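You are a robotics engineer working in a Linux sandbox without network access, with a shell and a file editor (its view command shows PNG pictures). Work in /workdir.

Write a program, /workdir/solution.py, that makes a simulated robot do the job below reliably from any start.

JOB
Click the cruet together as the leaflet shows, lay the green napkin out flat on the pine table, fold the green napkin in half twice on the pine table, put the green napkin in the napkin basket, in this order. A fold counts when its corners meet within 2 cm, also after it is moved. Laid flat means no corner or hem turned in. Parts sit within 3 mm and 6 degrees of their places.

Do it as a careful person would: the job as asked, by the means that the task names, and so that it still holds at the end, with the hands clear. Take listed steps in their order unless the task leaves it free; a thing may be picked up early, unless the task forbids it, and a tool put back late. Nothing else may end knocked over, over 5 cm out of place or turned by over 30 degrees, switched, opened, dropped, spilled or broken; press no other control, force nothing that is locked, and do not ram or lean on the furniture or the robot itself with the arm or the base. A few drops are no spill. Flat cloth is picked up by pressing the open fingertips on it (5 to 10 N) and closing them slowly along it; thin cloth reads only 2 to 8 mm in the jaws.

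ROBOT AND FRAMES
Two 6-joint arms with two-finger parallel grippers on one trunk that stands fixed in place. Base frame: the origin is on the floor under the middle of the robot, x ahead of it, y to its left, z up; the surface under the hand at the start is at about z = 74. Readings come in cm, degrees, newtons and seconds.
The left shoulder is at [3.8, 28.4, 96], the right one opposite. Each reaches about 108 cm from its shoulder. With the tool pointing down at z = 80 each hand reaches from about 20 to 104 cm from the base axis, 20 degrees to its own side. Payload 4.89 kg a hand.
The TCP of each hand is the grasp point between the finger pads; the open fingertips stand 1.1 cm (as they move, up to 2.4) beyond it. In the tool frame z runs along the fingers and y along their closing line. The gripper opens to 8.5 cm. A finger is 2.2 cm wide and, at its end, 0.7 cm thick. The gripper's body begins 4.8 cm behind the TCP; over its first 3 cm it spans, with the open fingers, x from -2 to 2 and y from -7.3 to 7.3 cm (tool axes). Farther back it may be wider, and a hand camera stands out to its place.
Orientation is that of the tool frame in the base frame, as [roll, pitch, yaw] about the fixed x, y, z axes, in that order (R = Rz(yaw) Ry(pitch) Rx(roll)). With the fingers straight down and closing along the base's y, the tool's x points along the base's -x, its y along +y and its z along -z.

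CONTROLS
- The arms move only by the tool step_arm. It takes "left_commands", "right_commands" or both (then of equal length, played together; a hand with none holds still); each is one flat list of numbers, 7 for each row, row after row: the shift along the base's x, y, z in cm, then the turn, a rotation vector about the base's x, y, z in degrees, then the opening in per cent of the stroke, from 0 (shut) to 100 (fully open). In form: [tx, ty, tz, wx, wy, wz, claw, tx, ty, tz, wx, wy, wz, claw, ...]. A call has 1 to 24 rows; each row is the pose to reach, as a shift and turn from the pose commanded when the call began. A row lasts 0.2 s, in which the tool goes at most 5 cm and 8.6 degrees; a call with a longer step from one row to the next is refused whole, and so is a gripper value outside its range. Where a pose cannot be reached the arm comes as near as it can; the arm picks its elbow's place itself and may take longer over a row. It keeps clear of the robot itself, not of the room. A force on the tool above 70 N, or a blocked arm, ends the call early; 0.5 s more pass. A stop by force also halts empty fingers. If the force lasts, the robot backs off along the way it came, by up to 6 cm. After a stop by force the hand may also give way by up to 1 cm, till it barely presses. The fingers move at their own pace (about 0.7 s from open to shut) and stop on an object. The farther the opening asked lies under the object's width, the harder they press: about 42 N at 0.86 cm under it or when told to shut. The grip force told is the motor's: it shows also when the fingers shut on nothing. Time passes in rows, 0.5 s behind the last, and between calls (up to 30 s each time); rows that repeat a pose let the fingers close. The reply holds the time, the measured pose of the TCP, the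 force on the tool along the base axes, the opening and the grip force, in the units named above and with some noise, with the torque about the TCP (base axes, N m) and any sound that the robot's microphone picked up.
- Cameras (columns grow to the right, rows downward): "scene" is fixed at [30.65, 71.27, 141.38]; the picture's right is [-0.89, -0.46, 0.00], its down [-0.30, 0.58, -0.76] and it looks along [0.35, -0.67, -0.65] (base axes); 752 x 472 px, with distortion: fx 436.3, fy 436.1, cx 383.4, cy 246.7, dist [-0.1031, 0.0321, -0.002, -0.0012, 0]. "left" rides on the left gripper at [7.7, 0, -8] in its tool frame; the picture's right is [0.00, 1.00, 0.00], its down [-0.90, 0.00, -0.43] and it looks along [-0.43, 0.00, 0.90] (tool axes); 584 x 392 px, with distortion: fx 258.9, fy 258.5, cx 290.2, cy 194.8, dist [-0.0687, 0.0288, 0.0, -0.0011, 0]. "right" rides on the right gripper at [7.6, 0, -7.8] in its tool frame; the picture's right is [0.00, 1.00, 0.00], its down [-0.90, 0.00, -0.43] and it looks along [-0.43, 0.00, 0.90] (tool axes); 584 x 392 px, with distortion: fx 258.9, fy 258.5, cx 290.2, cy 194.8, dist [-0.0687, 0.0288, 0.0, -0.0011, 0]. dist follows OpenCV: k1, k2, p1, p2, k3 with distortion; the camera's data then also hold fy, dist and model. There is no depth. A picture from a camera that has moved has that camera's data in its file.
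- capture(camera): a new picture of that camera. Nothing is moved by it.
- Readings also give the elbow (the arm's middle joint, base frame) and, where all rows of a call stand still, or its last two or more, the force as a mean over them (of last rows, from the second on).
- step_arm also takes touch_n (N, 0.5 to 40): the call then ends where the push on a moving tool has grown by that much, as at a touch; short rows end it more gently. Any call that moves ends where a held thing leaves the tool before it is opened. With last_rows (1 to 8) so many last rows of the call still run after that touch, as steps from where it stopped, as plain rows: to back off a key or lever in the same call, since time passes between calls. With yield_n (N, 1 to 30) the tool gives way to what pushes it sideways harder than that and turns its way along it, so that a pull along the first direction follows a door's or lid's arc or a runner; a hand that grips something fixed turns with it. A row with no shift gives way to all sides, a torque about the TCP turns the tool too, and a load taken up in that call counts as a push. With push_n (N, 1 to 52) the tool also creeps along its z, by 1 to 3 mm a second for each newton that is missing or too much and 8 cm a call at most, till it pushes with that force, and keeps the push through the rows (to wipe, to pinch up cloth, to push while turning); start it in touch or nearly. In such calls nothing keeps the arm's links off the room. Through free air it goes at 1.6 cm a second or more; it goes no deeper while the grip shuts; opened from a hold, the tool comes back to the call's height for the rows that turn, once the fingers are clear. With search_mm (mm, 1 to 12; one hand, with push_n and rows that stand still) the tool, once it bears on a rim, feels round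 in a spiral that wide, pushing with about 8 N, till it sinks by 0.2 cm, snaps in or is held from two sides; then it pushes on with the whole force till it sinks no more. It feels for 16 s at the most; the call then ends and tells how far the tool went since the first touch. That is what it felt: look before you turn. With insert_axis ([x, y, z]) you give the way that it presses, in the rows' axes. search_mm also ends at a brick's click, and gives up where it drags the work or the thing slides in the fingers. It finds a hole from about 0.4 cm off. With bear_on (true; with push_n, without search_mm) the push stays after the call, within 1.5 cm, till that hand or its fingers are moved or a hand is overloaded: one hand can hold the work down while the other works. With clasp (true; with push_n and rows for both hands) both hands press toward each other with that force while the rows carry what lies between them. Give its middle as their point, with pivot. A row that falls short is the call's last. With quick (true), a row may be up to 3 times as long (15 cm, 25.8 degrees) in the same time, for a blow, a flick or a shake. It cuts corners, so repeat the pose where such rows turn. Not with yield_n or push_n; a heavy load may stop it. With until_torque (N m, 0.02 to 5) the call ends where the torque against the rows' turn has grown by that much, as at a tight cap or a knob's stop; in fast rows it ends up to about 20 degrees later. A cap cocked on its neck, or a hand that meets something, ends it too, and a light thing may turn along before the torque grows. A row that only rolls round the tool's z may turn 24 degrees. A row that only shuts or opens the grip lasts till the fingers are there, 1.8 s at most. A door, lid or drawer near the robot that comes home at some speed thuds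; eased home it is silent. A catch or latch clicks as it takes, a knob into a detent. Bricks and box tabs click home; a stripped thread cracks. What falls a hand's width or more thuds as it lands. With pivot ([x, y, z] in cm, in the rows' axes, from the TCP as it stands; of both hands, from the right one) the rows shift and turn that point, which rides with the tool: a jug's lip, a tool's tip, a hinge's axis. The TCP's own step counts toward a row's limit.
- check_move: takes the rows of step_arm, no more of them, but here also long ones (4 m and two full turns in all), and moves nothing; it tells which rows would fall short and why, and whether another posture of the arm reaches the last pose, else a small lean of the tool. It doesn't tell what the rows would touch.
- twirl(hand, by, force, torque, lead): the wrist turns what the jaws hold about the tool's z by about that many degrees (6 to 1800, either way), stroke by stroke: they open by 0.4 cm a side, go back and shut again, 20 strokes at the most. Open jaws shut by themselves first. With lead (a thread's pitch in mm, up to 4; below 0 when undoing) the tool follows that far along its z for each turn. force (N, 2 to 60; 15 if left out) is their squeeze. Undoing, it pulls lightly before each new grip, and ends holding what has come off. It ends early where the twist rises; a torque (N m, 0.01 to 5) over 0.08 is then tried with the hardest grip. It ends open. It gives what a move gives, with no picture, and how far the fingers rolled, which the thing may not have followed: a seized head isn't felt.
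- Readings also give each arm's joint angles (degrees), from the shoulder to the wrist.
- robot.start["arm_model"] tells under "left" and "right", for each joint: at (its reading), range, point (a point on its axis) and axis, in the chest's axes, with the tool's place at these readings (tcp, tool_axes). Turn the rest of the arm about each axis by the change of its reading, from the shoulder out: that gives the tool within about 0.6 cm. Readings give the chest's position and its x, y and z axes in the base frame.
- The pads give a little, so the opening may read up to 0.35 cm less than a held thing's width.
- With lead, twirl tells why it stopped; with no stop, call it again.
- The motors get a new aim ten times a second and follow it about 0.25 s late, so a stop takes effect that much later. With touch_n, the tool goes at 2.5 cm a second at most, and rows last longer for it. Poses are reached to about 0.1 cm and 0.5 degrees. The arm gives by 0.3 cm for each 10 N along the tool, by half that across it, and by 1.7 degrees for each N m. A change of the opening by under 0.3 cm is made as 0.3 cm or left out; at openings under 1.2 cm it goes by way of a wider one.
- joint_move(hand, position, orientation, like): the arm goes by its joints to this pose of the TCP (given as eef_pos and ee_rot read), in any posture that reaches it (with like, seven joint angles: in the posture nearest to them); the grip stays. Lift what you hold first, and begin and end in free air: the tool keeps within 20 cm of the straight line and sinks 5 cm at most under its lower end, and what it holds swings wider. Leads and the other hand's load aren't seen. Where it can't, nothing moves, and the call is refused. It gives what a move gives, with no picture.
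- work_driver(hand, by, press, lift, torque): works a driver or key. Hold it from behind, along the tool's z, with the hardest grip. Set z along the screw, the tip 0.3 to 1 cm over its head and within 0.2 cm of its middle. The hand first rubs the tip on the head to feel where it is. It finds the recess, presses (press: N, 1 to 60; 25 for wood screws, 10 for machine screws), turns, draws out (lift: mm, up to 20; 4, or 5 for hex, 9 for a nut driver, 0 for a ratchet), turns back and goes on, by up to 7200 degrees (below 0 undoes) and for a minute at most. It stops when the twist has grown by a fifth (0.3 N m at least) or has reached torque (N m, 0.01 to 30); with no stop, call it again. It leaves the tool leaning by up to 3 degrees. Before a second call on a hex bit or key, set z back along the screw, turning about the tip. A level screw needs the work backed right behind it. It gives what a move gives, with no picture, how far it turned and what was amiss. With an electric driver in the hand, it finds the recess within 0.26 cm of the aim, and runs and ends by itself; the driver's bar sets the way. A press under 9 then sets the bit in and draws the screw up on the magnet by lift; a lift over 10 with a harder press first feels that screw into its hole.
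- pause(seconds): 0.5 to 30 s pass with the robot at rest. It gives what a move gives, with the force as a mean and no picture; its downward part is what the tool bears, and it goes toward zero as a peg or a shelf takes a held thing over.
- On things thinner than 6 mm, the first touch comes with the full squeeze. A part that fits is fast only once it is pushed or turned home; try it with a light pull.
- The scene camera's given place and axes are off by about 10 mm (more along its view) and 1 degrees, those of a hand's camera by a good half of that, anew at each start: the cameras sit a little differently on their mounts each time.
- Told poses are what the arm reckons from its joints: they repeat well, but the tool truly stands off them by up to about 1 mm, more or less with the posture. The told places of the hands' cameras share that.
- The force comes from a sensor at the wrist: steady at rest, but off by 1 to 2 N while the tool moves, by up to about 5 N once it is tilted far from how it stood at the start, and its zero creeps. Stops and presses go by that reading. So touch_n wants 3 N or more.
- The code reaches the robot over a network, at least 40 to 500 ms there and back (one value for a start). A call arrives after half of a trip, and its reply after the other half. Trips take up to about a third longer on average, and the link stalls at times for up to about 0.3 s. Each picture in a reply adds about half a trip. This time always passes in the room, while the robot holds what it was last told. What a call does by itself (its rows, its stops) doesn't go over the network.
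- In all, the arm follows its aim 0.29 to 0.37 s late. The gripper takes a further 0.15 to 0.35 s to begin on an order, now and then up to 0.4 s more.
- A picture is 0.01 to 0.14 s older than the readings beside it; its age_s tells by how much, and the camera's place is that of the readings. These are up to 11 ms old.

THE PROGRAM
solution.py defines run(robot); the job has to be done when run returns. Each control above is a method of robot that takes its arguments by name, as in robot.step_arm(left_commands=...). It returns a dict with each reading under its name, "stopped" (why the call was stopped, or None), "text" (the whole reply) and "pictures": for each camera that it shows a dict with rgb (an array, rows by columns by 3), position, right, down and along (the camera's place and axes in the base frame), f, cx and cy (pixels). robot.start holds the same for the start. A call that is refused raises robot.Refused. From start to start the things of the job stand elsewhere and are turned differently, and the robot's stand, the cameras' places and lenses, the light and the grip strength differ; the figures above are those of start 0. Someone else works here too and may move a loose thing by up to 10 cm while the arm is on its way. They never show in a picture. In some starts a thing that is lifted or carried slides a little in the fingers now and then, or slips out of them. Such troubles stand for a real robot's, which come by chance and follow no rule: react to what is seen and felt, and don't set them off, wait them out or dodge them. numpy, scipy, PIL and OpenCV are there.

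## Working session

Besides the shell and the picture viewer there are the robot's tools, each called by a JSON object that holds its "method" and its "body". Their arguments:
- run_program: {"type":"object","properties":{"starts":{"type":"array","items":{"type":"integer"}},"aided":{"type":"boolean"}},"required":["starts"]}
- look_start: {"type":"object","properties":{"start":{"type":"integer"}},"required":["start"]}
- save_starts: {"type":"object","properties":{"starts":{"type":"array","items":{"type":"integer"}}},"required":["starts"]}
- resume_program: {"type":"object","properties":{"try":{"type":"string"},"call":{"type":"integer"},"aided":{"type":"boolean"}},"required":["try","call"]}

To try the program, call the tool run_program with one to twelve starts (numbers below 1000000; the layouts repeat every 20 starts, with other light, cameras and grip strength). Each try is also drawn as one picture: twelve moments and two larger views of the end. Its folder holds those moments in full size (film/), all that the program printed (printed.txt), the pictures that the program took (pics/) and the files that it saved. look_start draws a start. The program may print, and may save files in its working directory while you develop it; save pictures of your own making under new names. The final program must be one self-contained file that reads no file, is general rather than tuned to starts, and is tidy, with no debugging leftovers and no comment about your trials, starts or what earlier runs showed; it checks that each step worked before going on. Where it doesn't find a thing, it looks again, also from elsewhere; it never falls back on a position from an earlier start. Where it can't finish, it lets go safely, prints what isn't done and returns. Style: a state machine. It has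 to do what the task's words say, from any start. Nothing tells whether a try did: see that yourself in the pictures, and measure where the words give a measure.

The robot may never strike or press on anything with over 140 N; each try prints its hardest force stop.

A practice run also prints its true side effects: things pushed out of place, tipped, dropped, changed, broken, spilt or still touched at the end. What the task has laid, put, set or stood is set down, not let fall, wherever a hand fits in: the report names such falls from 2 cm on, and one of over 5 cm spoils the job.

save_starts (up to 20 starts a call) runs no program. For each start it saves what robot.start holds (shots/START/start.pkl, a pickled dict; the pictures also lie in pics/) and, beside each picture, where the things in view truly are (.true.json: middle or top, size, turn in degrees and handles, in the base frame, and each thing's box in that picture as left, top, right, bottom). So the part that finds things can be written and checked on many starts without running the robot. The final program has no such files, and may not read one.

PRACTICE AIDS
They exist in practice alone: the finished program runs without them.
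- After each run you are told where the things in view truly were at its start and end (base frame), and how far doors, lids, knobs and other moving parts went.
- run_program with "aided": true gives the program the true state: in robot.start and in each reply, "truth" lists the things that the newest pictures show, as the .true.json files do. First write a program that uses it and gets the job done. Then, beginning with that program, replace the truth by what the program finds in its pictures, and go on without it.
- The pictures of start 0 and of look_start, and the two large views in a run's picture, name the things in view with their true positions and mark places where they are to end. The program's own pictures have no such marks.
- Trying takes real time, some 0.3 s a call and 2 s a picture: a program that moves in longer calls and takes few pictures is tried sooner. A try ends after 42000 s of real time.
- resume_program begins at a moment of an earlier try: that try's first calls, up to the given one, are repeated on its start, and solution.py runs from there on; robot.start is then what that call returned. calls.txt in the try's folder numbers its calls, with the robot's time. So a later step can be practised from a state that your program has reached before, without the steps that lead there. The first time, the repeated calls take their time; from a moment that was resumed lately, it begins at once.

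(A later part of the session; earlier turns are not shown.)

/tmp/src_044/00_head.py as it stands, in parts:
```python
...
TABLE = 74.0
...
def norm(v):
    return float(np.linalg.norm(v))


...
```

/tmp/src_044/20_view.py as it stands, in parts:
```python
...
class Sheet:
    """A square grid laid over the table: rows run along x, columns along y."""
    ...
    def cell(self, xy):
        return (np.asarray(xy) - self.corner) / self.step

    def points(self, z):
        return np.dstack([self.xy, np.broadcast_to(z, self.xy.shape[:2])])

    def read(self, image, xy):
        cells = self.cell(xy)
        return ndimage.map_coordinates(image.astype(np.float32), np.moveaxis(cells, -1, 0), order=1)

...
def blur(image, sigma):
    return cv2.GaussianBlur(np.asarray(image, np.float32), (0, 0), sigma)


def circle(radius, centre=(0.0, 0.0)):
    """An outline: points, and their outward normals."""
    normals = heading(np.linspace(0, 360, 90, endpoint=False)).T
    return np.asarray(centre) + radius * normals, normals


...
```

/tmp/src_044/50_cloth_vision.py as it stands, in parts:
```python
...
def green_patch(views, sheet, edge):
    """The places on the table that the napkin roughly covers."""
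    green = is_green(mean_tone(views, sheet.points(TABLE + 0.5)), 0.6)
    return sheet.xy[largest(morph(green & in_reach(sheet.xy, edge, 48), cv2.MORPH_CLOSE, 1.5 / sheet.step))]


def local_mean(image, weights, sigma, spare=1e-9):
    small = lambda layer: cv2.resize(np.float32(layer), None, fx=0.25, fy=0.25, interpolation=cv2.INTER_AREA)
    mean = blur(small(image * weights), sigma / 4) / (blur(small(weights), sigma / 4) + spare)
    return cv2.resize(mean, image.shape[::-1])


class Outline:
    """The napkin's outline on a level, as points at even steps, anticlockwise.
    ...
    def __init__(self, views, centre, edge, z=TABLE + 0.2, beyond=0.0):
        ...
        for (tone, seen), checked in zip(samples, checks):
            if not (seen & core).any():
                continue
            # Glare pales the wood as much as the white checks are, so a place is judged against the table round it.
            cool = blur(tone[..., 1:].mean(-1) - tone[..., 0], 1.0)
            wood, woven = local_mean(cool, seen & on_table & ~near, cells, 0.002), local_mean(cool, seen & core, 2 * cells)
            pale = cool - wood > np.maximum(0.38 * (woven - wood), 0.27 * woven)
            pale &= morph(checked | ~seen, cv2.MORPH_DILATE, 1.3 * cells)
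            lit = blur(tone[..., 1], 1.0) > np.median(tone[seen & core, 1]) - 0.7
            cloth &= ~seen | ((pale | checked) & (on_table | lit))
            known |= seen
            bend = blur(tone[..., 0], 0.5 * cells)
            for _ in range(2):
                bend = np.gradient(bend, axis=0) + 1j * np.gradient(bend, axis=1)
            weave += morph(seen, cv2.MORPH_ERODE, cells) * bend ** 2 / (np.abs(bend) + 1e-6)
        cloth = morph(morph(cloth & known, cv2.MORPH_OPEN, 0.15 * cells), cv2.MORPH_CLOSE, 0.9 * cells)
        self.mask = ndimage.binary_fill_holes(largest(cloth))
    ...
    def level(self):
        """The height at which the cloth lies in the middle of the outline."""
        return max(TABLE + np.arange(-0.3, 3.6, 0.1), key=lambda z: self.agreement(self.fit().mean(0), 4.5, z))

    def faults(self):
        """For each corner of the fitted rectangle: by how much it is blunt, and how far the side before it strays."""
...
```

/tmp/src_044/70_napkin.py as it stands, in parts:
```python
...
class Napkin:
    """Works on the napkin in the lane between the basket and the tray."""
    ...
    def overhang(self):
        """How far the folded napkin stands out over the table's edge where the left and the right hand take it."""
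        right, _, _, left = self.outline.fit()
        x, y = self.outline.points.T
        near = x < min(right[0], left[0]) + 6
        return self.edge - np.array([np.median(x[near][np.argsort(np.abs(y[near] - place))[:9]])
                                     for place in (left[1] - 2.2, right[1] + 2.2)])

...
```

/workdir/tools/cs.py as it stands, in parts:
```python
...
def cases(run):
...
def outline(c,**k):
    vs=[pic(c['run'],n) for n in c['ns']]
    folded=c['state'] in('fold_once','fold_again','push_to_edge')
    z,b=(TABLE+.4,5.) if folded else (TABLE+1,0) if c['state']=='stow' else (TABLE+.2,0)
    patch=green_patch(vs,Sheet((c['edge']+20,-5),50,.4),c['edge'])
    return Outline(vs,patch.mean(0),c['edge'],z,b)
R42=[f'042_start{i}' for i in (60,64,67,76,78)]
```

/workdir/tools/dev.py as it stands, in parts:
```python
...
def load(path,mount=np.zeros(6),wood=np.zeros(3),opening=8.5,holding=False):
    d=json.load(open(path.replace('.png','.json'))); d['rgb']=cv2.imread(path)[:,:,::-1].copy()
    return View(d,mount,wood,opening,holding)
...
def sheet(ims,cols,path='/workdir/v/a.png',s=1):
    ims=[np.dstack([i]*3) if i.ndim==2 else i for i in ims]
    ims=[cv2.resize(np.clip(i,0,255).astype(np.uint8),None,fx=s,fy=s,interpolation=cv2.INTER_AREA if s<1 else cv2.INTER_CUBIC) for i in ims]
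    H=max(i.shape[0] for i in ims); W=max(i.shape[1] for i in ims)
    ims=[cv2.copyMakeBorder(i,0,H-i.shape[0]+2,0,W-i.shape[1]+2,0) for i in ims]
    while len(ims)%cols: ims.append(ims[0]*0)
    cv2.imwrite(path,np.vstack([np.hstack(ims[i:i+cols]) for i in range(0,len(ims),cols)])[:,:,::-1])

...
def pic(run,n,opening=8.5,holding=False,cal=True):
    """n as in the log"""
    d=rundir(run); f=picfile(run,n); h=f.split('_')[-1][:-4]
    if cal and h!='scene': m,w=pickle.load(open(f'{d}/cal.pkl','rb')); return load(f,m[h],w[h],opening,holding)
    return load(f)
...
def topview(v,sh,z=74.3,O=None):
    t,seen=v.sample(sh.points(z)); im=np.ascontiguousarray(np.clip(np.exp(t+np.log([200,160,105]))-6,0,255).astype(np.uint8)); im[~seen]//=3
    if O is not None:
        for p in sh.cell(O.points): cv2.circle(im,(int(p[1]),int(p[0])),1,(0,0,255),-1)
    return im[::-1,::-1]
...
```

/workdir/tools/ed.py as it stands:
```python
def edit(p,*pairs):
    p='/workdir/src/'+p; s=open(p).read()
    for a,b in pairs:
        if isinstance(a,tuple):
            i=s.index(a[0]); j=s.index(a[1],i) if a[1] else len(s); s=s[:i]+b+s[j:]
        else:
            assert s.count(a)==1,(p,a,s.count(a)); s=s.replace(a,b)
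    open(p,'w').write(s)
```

```bash
cd /workdir && cat tools/cs.py; sed -n 1,80p tools/dev.py
```

```text
# cases of (views, truth) from aided runs with the whole job
exec(open('/workdir/tools/dev.py').read())
import ast
def cases(run):
    L=loglines(run); out=[]; edge=edge_of(run); state=None
    for i,l in enumerate(L):
        if l.startswith('STATE'): state=l.split()[1]
        if l.startswith('NAP seen'):
            c=np.array(ast.literal_eval(l[l.index('[['):l.index(']]')+2])); lane=np.array(ast.literal_eval(l.split('lane')[1].strip()))
            op=float(l.split('open')[1].split()[0])
            ns=pics_before(L,i)
            if out and out[-1]['ns']==ns: continue
            if out and np.abs(out[-1]['c']-(c+[*lane,74])).max()<0.25 and out[-1]['state']==state=='lay_out': continue
            out.append(dict(run=run,ns=ns,c=c+[*lane,74],open=op,edge=edge,state=state,top=float(l.split('top')[1].split()[0])))
    return out
def outline(c,**k):
    vs=[pic(c['run'],n) for n in c['ns']]
    folded=c['state'] in('fold_once','fold_again','push_to_edge')
    z,b=(TABLE+.4,5.) if folded else (TABLE+1,0) if c['state']=='stow' else (TABLE+.2,0)
    patch=green_patch(vs,Sheet((c['edge']+20,-5),50,.4),c['edge'])
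    return Outline(vs,patch.mean(0),c['edge'],z,b)
R42=[f'042_start{i}' for i in (60,64,67,76,78)]
import sys,glob,json,os,types,pickle,numpy as np,cv2
_s=''.join(open(m).read() for m in sorted(glob.glob('/workdir/src/[0-9][0-9]_*.py'))).replace("open('log.txt', 'w')","__import__('sys').stdout if __import__('os').environ.get('V') else open('/dev/null','w')")
exec(compile(_s,'sol','exec'),globals())
def load(path,mount=np.zeros(6),wood=np.zeros(3),opening=8.5,holding=False):
    d=json.load(open(path.replace('.png','.json'))); d['rgb']=cv2.imread(path)[:,:,::-1].copy()
    return View(d,mount,wood,opening,holding)
def truth0(i):
    th={}
    for c in ('scene','left','right'):
        for t in json.load(open(f'/workdir/shots/{i%20}/pics/000_{c}.true.json'))['things']: th[t['name']]=t
    return th
def sheet(ims,cols,path='/workdir/v/a.png',s=1):
    ims=[np.dstack([i]*3) if i.ndim==2 else i for i in ims]
    ims=[cv2.resize(np.clip(i,0,255).astype(np.uint8),None,fx=s,fy=s,interpolation=cv2.INTER_AREA if s<1 else cv2.INTER_CUBIC) for i in ims]
    H=max(i.shape[0] for i in ims); W=max(i.shape[1] for i in ims)
    ims=[cv2.copyMakeBorder(i,0,H-i.shape[0]+2,0,W-i.shape[1]+2,0) for i in ims]
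    while len(ims)%cols: ims.append(ims[0]*0)
    cv2.imwrite(path,np.vstack([np.hstack(ims[i:i+cols]) for i in range(0,len(ims),cols)])[:,:,::-1])

np.set_printoptions(precision=2,suppress=True,linewidth=200)
def show(tone,wood=np.log([225,180,115])): return np.clip(np.exp(tone+wood)-6,0,255)[::-1,::-1]
def heat(m,lo=0,hi=1): return cv2.applyColorMap(np.clip((np.asarray(m,float)[::-1,::-1]-lo)/(hi-lo)*255,0,255).astype(np.uint8),cv2.COLORMAP_VIRIDIS)[:,:,::-1]
def views(run,h):
    m,w=pickle.load(open('/workdir/v/cal.pkl','rb'))[run,h]
    return [load(f,m,w) for f in sorted(glob.glob(f'/workdir/runs/{run}/pics/*_{h}.png'))]
RUNS=[(f'012_start{i}',i) for i in (3,21,22,24,25,26,27,38)]
def rundir(r): return glob.glob(f'/workdir/runs/{r}*')[0]
def pic(run,n,opening=8.5,holding=False,cal=True):
    """n as in the log"""
    d=rundir(run); f=picfile(run,n); h=f.split('_')[-1][:-4]
    if cal and h!='scene': m,w=pickle.load(open(f'{d}/cal.pkl','rb')); return load(f,m[h],w[h],opening,holding)
    return load(f)
def loglines(run): return open(rundir(run)+'/log.txt').read().split('\n')
def pics_before(L,i,k=2): return [int(x.split()[1]) for x in L[:i] if x.startswith('   pic') and 'scene' not in x][-k:]
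def picfile(run,n):
    ns=[int(x.split()[1]) for x in loglines(run) if x.startswith('   pic')]
    fs=sorted((f for f in glob.glob(rundir(run)+'/pics/*.png') if not f.split('/')[-1].startswith('000')),key=lambda f:int(f.split('/')[-1].split('_')[0]))
    return fs[len(fs)-len(ns)+ns.index(n)]
def topview(v,sh,z=74.3,O=None):
    t,seen=v.sample(sh.points(z)); im=np.ascontiguousarray(np.clip(np.exp(t+np.log([200,160,105]))-6,0,255).astype(np.uint8)); im[~seen]//=3
    if O is not None:
        for p in sh.cell(O.points): cv2.circle(im,(int(p[1]),int(p[0])),1,(0,0,255),-1)
    return im[::-1,::-1]
def edge_of(run): return truth0(int(run.split('start')[1]))['pine table']['top'][0]-41
```

```bash
cd /workdir && cat > /tmp/a.py <<'EOF'
exec(open('/workdir/tools/cs.py').read())
R44=[f'044_start{i}' for i in (83,85,86,91,92,93,95,97,96,98,84,88)]
C=[c for r in R44 for c in cases(r)]
pickle.dump(C,open('/tmp/c44.pkl','wb'))
F=[c for c in C if c['state']=='fold_once' and c['open']<.6]
ims=[]
for c in F:
    s=int(c['run'].split('start')[1])
    if s not in (93,96,84,95): continue
    O=outline(c); mid=O.points.mean(0)
    sh=Sheet((c['edge']+2,mid[1]),10,0.0667)
    for v in O.views:
        im=np.ascontiguousarray(topview(v,sh,74.4,O))[75:240]
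        im=np.ascontiguousarray(im)
        for p in c['c']:
            q=(300-sh.cell(p[:2])); cv2.circle(im,(int(q[1]),int(q[0])-75),3,(255,0,0),1)
        cv2.putText(im,f"{s} {c['ns'][0]}",(3,12),0,.45,(255,0,0),1); ims.append(im)
sheet(ims,4,s=1.25); print(len(ims))
EOF
python3 /tmp/a.py
```

```text
18
```

View /workdir/v/a.png

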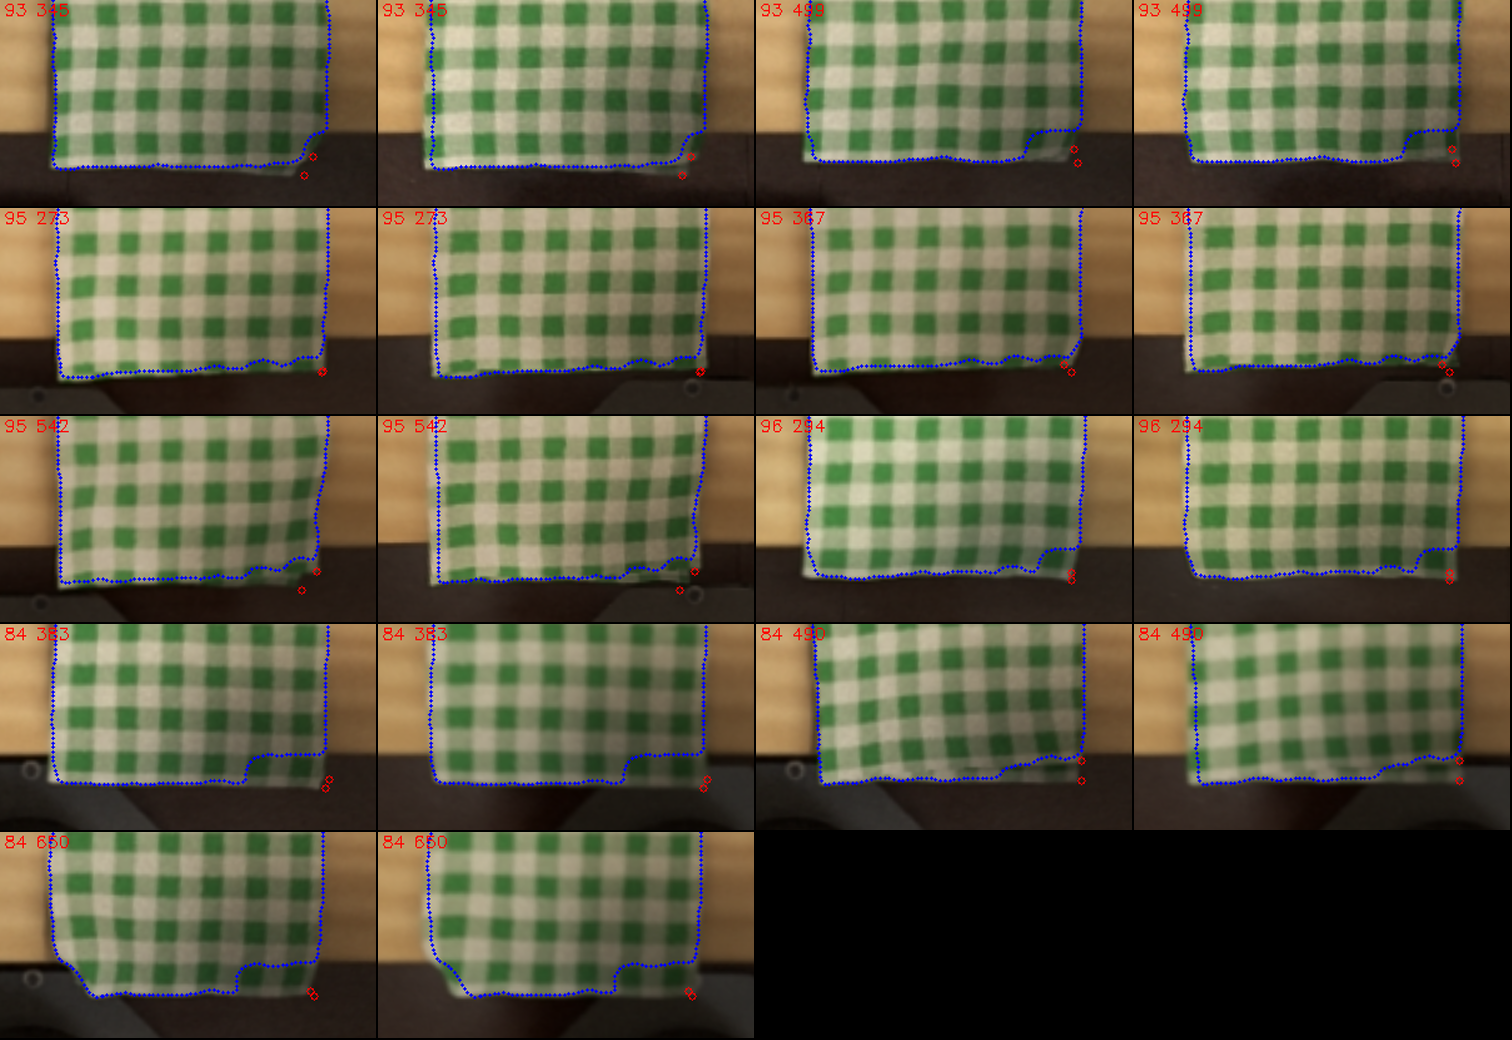

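```bash
cd /workdir && cat > /tmp/e.py <<'EOF'
exec(open('/workdir/tools/ed.py').read())
edit('50_cloth_vision.py',
("lit = blur(tone[..., 1], 1.0) > np.median(tone[seen & core, 1]) - 0.7","lit = blur(tone[..., 1], 1.0) > local_mean(tone[..., 1], seen & core, 1.5 * cells) - 0.7"))
EOF
python3 /tmp/e.py; python3 /tmp/a.py
```

```text
18
```

View /workdir/v/a.png

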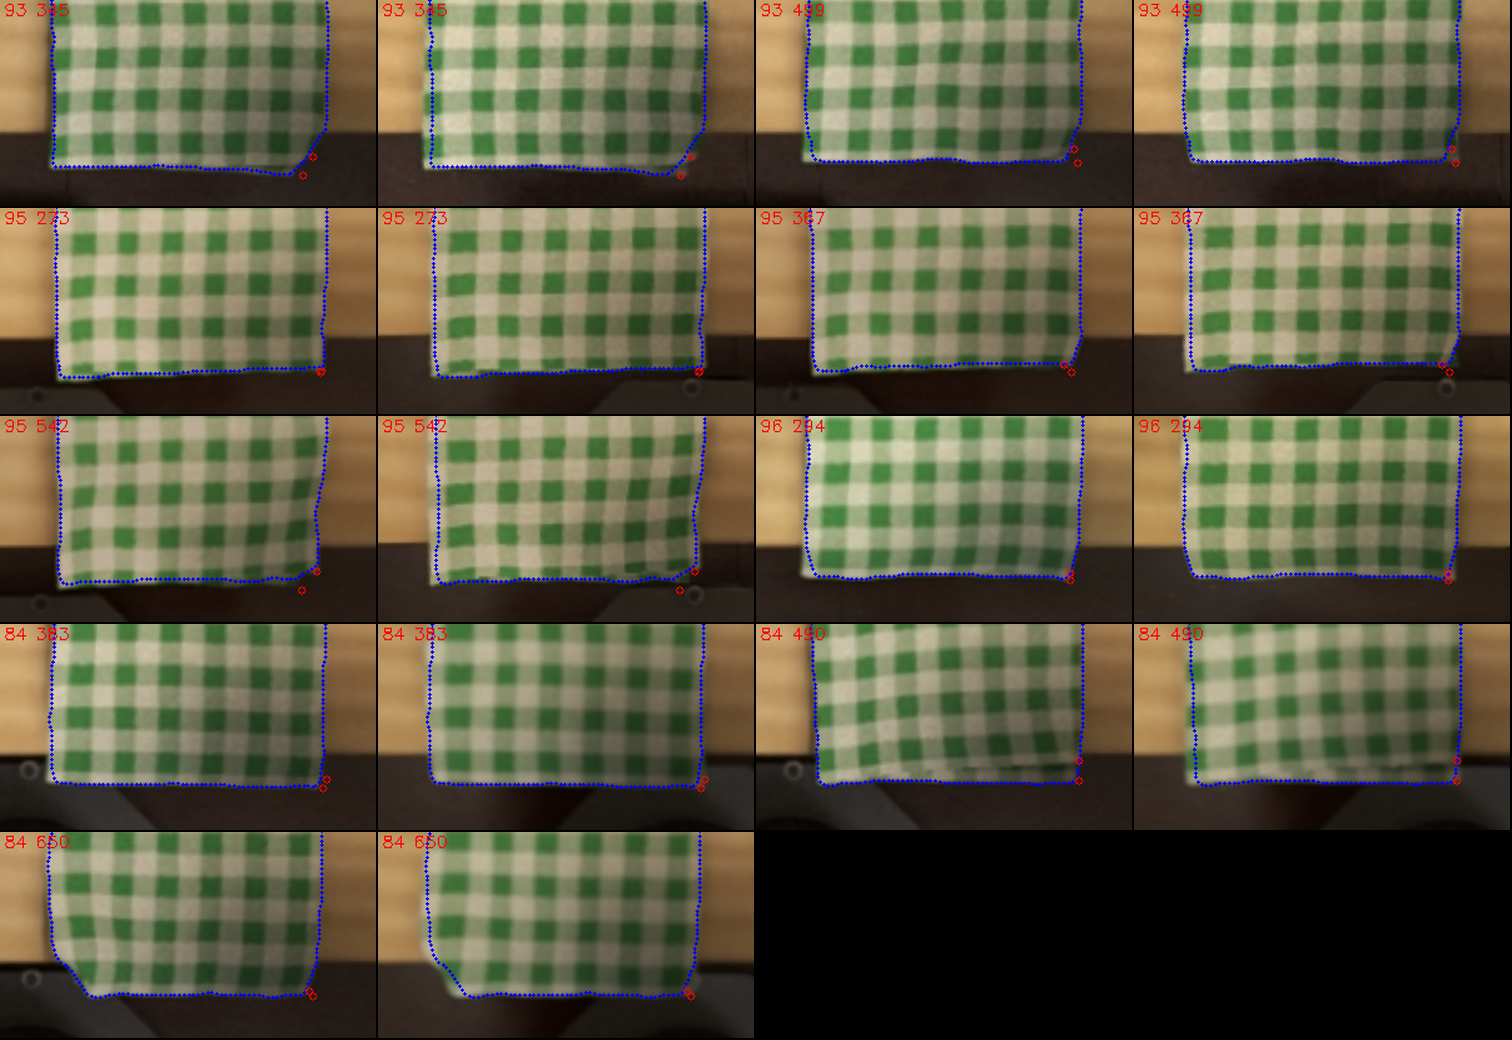

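```bash
cd /workdir && cat > /tmp/b.py <<'EOF'
exec(open('/workdir/tools/cs.py').read())
C=pickle.load(open('/tmp/c44.pkl','rb'))+[c for r in R42 for c in cases(r)]
for c in C:
    if c['open']>.6 or c['state'] in('lay_out','shake_out','begin_napkin'): continue
    st=c['state']; vs=[pic(c['run'],n) for n in c['ns']]
    z,b=(TABLE+1,0) if st in('stow','check_basket') else (TABLE+.4,5.)
    patch=green_patch(vs,Sheet((c['edge']+20,-5),50,.4),c['edge']); O=Outline(vs,patch.mean(0),c['edge'],z,b)
    d=sorted(norm(p-q) for p,q in combinations(c['c'],2)); gap=d[1] if st=='fold_once' else d[-1]
    (bl,ast_),lv=O.faults(),O.level()-74
    N=Napkin.__new__(Napkin); N.outline=O; N.edge=c['edge']
    print(c['run'][:3],c['run'][9:],c['ns'][0],f"{st:13s} gap {gap:.1f} ext",O.extent.round(1),'bl',bl.round(1),'as',ast_.round(1),'lv',round(lv,1),'ov',N.overhang().round(1) if b else '',flush=True)
EOF
python3 /tmp/b.py
```

```text
044 83 314 fold_once     gap 1.1 ext [29.3 14.4] bl [0.4 0.7 0.6 0.4] as [0.1 0.2 0.1 0.1] lv 0.1 ov [1.5 1.5]
044 83 340 fold_again    gap 0.8 ext [14.6 14.6] bl [0.4 0.1 0.2 0.1] as [0.2 0.2 0.1 0.1] lv 0.4 ov [ 1.1 -0.3]
044 83 348 press_crease  gap 0.8 ext [14.7 14.6] bl [0.5 0.1 0.3 0.2] as [0.1 0.1 0.1 0.1] lv 0.4 ov [ 1.1 -0.4]
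044 83 356 push_to_edge  gap 0.8 ext [14.3 14.7] bl [0.3 0.3 0.3 0.5] as [0.3 0.2 0.1 0.1] lv 0.5 ov [2.1 1.4]
044 83 364 push_to_edge  gap 1.1 ext [13.6 14.7] bl [0.3 0.3 0.3 0.9] as [0.4 0.3 0.2 0.1] lv 0.6 ov [2.1 2. ]
044 83 642 fold_once     gap 1.2 ext [29.2 14.5] bl [0.4 0.3 0.5 0.1] as [0.1 0.2 0.1 0.2] lv 0.1 ov [1.5 1.4]
044 83 668 fold_again    gap 1.1 ext [14.3 14.7] bl [0.2 0.  0.2 0.3] as [0.2 0.1 0.3 0.1] lv 0.4 ov [1.2 0.6]
044 83 676 press_crease  gap 1.0 ext [14.5 14.7] bl [0.2 0.1 0.3 0.2] as [0.2 0.2 0.2 0.2] lv 0.3 ov [1.2 0.6]
044 83 684 push_to_edge  gap 1.7 ext [14.1 14.6] bl [0.4 0.2 0.3 0.2] as [0.2 0.1 0.2 0.1] lv 0.4 ov [1.8 1.5]
044 83 692 push_to_edge  gap 1.8 ext [14.  14.7] bl [0.4 0.2 0.4 0.2] as [0.2 0.1 0.1 0.1] lv 0.5 ov [2.  2.3]
044 83 721 stow          gap 0.7 ext [14.6 14.7] bl [0.3 0.3 0.1 0.2] as [0.1 0.1 0.1 0.2] lv 0.8 ov 
044 83 729 check_basket  gap 0.7 ext [14.6 14.7] bl [0.2 0.3 0.1 0.2] as [0.1 0.1 0.1 0.2] lv 0.9 ov 
044 85 410 fold_once     gap 1.9 ext [29.4 14.5] bl [ 0.3  0.8  0.5 -0. ] as [0.2 0.1 0.2 0.1] lv 0.3 ov [2.  1.9]
044 85 436 fold_again    gap 1.2 ext [14.8 14.7] bl [0.6 0.2 0.4 0.4] as [0.1 0.1 0.1 0.3] lv 0.4 ov [ 1.2 -0.3]
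044 85 444 press_crease  gap 1.0 ext [14.7 14.7] bl [0.6 0.2 0.4 0.4] as [0.1 0.1 0.1 0.3] lv 0.5 ov [ 1.1 -0.4]
044 85 452 push_to_edge  gap 1.4 ext [14.5 14.8] bl [0.6 0.4 0.4 0.1] as [0.1 0.1 0.1 0.2] lv 0.5 ov [2.2 1.6]
044 85 460 push_to_edge  gap 2.2 ext [14.1 14.8] bl [0.2 0.4 0.4 0.2] as [0.5 0.2 0.1 0.2] lv 0.5 ov [2.3 2.8]
044 85 489 stow          gap 1.5 ext [14.4 14.7] bl [0.5 0.6 0.1 0.4] as [0.2 0.3 0.1 0.2] lv 1.0 ov 
044 85 497 check_basket  gap 1.5 ext [14.4 14.7] bl [ 0.4  0.6 -0.   0.4] as [0.1 0.3 0.1 0.2] lv 1.0 ov 
044 86 386 fold_once     gap 4.6 ext [29.8 14.8] bl [2.4 0.5 0.4 0.5] as [0.9 1.  0.5 1.1] lv 0.4 ov [1.6 0.7]
044 91 269 fold_once     gap 0.3 ext [28.9 14.6] bl [0.3 0.5 0.2 0.8] as [0.3 0.4 0.2 0.2] lv -0.1 ov [1.5 1.9]
044 91 298 fold_again    gap 0.9 ext [14.8 15. ] bl [0.3 0.3 0.3 0.3] as [0.2 0.1 0.1 0.3] lv 0.3 ov [-1.4  0. ]
044 91 306 press_crease  gap 0.9 ext [14.8 15. ] bl [0.4 0.3 0.3 0.4] as [0.3 0.1 0.1 0.3] lv 0.2 ov [-1.4 -0. ]
044 91 314 push_to_edge  gap 1.0 ext [14.6 15. ] bl [0.1 0.4 0.5 0.7] as [0.2 0.1 0.2 0.1] lv 0.3 ov [2.5 1.9]
044 91 322 push_to_edge  gap 1.1 ext [14.5 15. ] bl [0.1 0.4 0.5 0.7] as [0.1 0.1 0.2 0.1] lv 0.3 ov [2.6 2. ]
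044 91 354 stow          gap 1.2 ext [14.6 14.7] bl [0.1 0.2 0.4 0.1] as [0.1 0.3 0.3 0.3] lv 0.7 ov 
044 91 362 check_basket  gap 1.3 ext [14.7 14.8] bl [0.2 0.1 0.6 0.2] as [0.1 0.3 0.1 0.1] lv 0.7 ov 
044 92 308 fold_once     gap 1.1 ext [29.2 14.6] bl [0.6 1.  0.8 0.1] as [0.2 0.3 0.1 0.2] lv 0.3 ov [1.3 1.3]
044 92 507 fold_once     gap 0.7 ext [29.2 14.5] bl [0.6 0.5 0.3 0. ] as [0.1 0.3 0.2 0.2] lv 0.3 ov [1.5 1.4]
044 92 533 fold_again    gap 0.9 ext [14.4 14.6] bl [0.2 0.1 0.3 0.1] as [0.1 0.1 0.2 0.1] lv 0.5 ov [1.3 1. ]
044 92 541 press_crease  gap 0.8 ext [14.6 14.7] bl [0.2 0.2 0.4 0.3] as [0.1 0.1 0.1 0.1] lv 0.5 ov [1.3 1. ]
044 92 549 push_to_edge  gap 1.1 ext [14.2 14.7] bl [0.4 0.3 0.5 0.2] as [0.3 0.1 0.2 0.1] lv 0.6 ov [1.7 1.7]
044 92 578 stow          gap 0.9 ext [14.7 14.7] bl [0.3 0.3 0.2 0.2] as [0.1 0.2 0.1 0.2] lv 1.0 ov 
044 92 586 check_basket  gap 0.9 ext [14.7 14.7] bl [0.2 0.3 0.3 0.2] as [0.1 0.1 0.1 0.2] lv 1.0 ov 
044 93 345 fold_once     gap 1.3 ext [29.2 14.5] bl [1.2 0.4 0.5 0.1] as [0.3 0.2 0.2 0.2] lv 0.1 ov [1.9 2.2]
044 93 499 fold_once     gap 0.9 ext [29.1 14.5] bl [0.7 0.7 0.5 0.4] as [0.1 0.1 0.4 0.3] lv 0.1 ov [1.5 1.5]
044 95 273 fold_once     gap 1.2 ext [29.4 14.4] bl [0.3 1.  0.6 0.1] as [0.2 0.4 0.2 0.2] lv -0.1 ov [1.9 1.5]
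044 95 367 fold_once     gap 2.1 ext [29.3 14.4] bl [0.4 0.6 0.5 0.1] as [0.1 0.2 0.3 0.2] lv -0.1 ov [1.5 1.2]
044 95 542 fold_once     gap 1.6 ext [29.3 14.3] bl [ 0.7  0.7  0.4 -0. ] as [0.1 0.6 0.2 0.3] lv 0.0 ov [1.8 1.6]
044 97 268 fold_once     gap 1.5 ext [29.1 14.2] bl [0.5 0.2 0.5 0. ] as [0.1 0.4 0.1 0.5] lv 0.3 ov [1.4 1.5]
044 97 294 fold_again    gap 1.5 ext [14.5 14.9] bl [0.5 0.5 0.5 0.6] as [0.1 0.2 0.1 0.4] lv 0.3 ov [ 1.2 -0.3]
044 97 302 press_crease  gap 1.5 ext [14.7 14.9] bl [0.6 0.2 0.4 0.6] as [0.1 0.1 0.2 0.5] lv 0.4 ov [ 1.1 -0.3]
044 97 310 push_to_edge  gap 1.6 ext [14.4 14.8] bl [0.4 0.4 0.4 0.3] as [0.2 0.2 0.2 0.5] lv 0.3 ov [2.2 1.7]
044 97 318 push_to_edge  gap 1.6 ext [14.4 14.9] bl [0.5 0.5 0.4 0.2] as [0.2 0.2 0.2 0.4] lv 0.4 ov [2.2 2.1]
044 97 347 stow          gap 1.8 ext [14.7 15. ] bl [0.5 0.8 0.2 0.3] as [0.1 0.3 0.3 0.2] lv 1.0 ov 
044 97 355 check_basket  gap 1.8 ext [14.7 15. ] bl [0.4 0.7 0.2 0.3] as [0.1 0.3 0.4 0.2] lv 0.9 ov 
044 96 294 fold_once     gap 0.6 ext [29.  14.6] bl [0.5 0.3 0.5 0.4] as [0.1 0.2 0.2 0.2] lv 0.2 ov [1.6 1.5]
044 98 390 fold_once     gap 1.5 ext [29.4 14.7] bl [0.5 0.2 0.2 0.5] as [0.2 0.5 0.1 0.2] lv 0.2 ov [1.6 2. ]
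044 98 416 fold_again    gap 0.7 ext [14.8 14.8] bl [0.3 0.1 0.3 0.4] as [0.1 0.1 0.2 0.1] lv 0.5 ov [1.1 0.3]
044 98 424 press_crease  gap 0.7 ext [14.8 14.8] bl [0.3 0.1 0.3 0.3] as [0.1 0.2 0.2 0.1] lv 0.4 ov [1.1 0.3]
044 98 432 push_to_edge  gap 0.7 ext [14.7 14.8] bl [0.3 0.3 0.3 0.6] as [0.1 0.1 0.2 0.1] lv 0.5 ov [1.9 1.4]
044 98 440 push_to_edge  gap 1.6 ext [14.1 14.8] bl [0.4 0.3 0.3 0.3] as [0.2 0.1 0.1 0.1] lv 0.4 ov [2.1 1.7]
044 98 469 stow          gap 1.4 ext [14.6 14.7] bl [0.3 0.3 0.3 0.1] as [0.1 0.1 0.2 0.3] lv 1.1 ov 
044 98 477 check_basket  gap 1.5 ext [14.6 14.8] bl [0.3 0.4 0.3 0.1] as [0.1 0.1 0.2 0.2] lv 1.1 ov 
044 84 383 fold_once     gap 0.6 ext [29.4 14.4] bl [0.2 0.6 0.  0.3] as [0.1 0.2 0.3 0.3] lv 0.1 ov [1.5 1.7]
044 84 490 fold_once     gap 1.1 ext [29.8 14.3] bl [0.4 0.8 1.  0.1] as [0.2 0.4 0.3 0.2] lv 0.3 ov [1.4 1.4]
044 84 650 fold_once     gap 0.6 ext [29.3 14.4] bl [0.7 0.3 0.5 1.5] as [0.2 0.2 0.1 0.3] lv 0.1 ov [1.6 1.7]
044 88 325 fold_once     gap 1.4 ext [29.3 14.6] bl [0.4 0.3 0.6 0.4] as [0.1 0.3 0.2 0.2] lv 0.2 ov [1.6 1.6]
044 88 351 fold_again    gap 2.5 ext [14.4 14.6] bl [0.6 0.3 0.3 0. ] as [0.5 0.3 0.1 0.2] lv 0.5 ov [1.4 1.6]
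044 88 359 press_crease  gap 2.2 ext [14.6 14.6] bl [0.5 0.3 0.3 0. ] as [0.4 0.3 0.1 0.1] lv 0.5 ov [1.6 1.8]
044 88 367 push_to_edge  gap 2.2 ext [14.4 14.5] bl [0.5 0.3 0.5 0.1] as [0.4 0.3 0.1 0.1] lv 0.5 ov [1.7 2. ]
044 88 375 push_to_edge  gap 2.1 ext [14.4 14.6] bl [0.7 0.3 0.5 0. ] as [0.3 0.2 0.2 0.1] lv 0.5 ov [2.2 2.2]
044 88 404 stow          gap 1.6 ext [14.8 14.8] bl [0.4 0.7 0.2 0.3] as [0.1 0.2 0.2 0.1] lv 0.9 ov 
044 88 412 check_basket  gap 1.0 ext [14.8 14.7] bl [0.2 0.6 0.2 0.2] as [0.1 0.2 0.1 0.2] lv 0.8 ov 
042 60 316 fold_once     gap 0.9 ext [29.2 14.4] bl [0.3 0.6 0.1 0.6] as [0.1 0.1 0.1 0.3] lv 0.1 ov [1.5 1.4]
042 60 342 fold_again    gap 0.7 ext [14.8 14.7] bl [0.3 0.3 0.4 0.4] as [0.1 0.1 0.2 0.2] lv 0.3 ov [ 1.  -0.5]
042 60 350 push_to_edge  gap 0.7 ext [14.6 14.7] bl [0.1 0.5 0.4 0.3] as [0.2 0.1 0.1 0.2] lv 0.3 ov [2.1 1.5]
042 60 358 push_to_edge  gap 0.7 ext [14.2 14.8] bl [0.3 0.5 0.3 0.3] as [0.2 0.1 0.2 0.2] lv 0.4 ov [2.1 2.1]
042 60 387 stow          gap 1.4 ext [14.7 15. ] bl [0.5 0.5 0.2 0. ] as [0.1 0.2 0.2 0.1] lv 0.8 ov 
042 64 364 fold_once     gap 12.0 ext [27.6 15.6] bl [ 1.4  0.6 -0.4  0.1] as [1.3 1.3 1.6 1.7] lv 0.2 ov [1.6 1. ]
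042 64 367 fold_once     gap 12.0 ext [26.  16.2] bl [ 0.8  0.6 -0.3 -0.6] as [0.7 1.3 1.6 1.5] lv 0.1 ov [-0.  -0.1]
042 67 300 fold_once     gap 1.4 ext [29.2 14.4] bl [0.1 0.6 0.4 0.1] as [0.1 0.3 0.1 0.1] lv -0.1 ov [1.7 1.7]
042 67 326 fold_again    gap 1.3 ext [14.9 14.7] bl [0.1 0.2 0.3 0. ] as [0.1 0.1 0.1 0.1] lv 0.2 ov [1.8 1.6]
042 67 334 push_to_edge  gap 1.2 ext [14.7 14.6] bl [0.2 0.3 0.4 0.1] as [0.1 0.2 0.2 0.2] lv 0.1 ov [2.  1.6]
042 67 342 push_to_edge  gap 1.2 ext [14.5 14.7] bl [0.2 0.3 0.5 0.4] as [0.2 0.2 0.1 0.2] lv 0.2 ov [2.3 2.2]
042 67 371 stow          gap 2.0 ext [14.9 14.8] bl [0.3 0.6 0.2 0. ] as [0.1 0.1 0.1 0.3] lv 0.8 ov 
042 76 288 check_flat    gap 37.6 ext [24. 21.] bl [ 6.6 -4.3  3.2  0.1] as [5.8 5.8 3.8 5.8] lv 0.9 ov [-10.2 -13.5]
042 78 298 fold_once     gap 0.5 ext [29.1 14.6] bl [0.1 0.3 0.5 0.3] as [0.5 0.2 0.2 0.3] lv 0.3 ov [1.6 2. ]
042 78 324 fold_again    gap 1.1 ext [14.7 15. ] bl [-0.2  0.4  0.5  0.2] as [0.1 0.1 0.2 0.2] lv 0.5 ov [1.2 0.1]
042 78 332 push_to_edge  gap 1.1 ext [14.5 15.1] bl [-0.7  0.6  0.5  0. ] as [0.1 0.2 0.2 0.2] lv 0.5 ov [2.1 0.9]
042 78 459 fold_once     gap 1.9 ext [29.6 14.5] bl [-0.1  1.   0.7  0. ] as [0.4 0.5 0.2 0.3] lv 0.3 ov [1.4 1.8]
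042 78 485 fold_again    gap 16.6 ext [14.6 14.4] bl [0.9 0.4 0.7 0.5] as [0.7 0.1 0.2 0.6] lv 0.9 ov [1.9 1.3]
042 78 493 push_to_edge  gap 16.6 ext [14.5 14.4] bl [0.8 0.4 0.7 0.4] as [0.8 0.1 0.2 0.6] lv 0.9 ov [2.1 1.2]
042 78 501 push_to_edge  gap 16.5 ext [14.3 14.5] bl [0.7 0.3 0.7 0.4] as [0.8 0.2 0.2 0.7] lv 1.0 ov [2.2 2. ]
042 78 530 stow          gap 15.6 ext [14.6 14.6] bl [0.  1.1 0.8 0.8] as [0.5 0.3 0.8 0.2] lv 1.6 ov 
```

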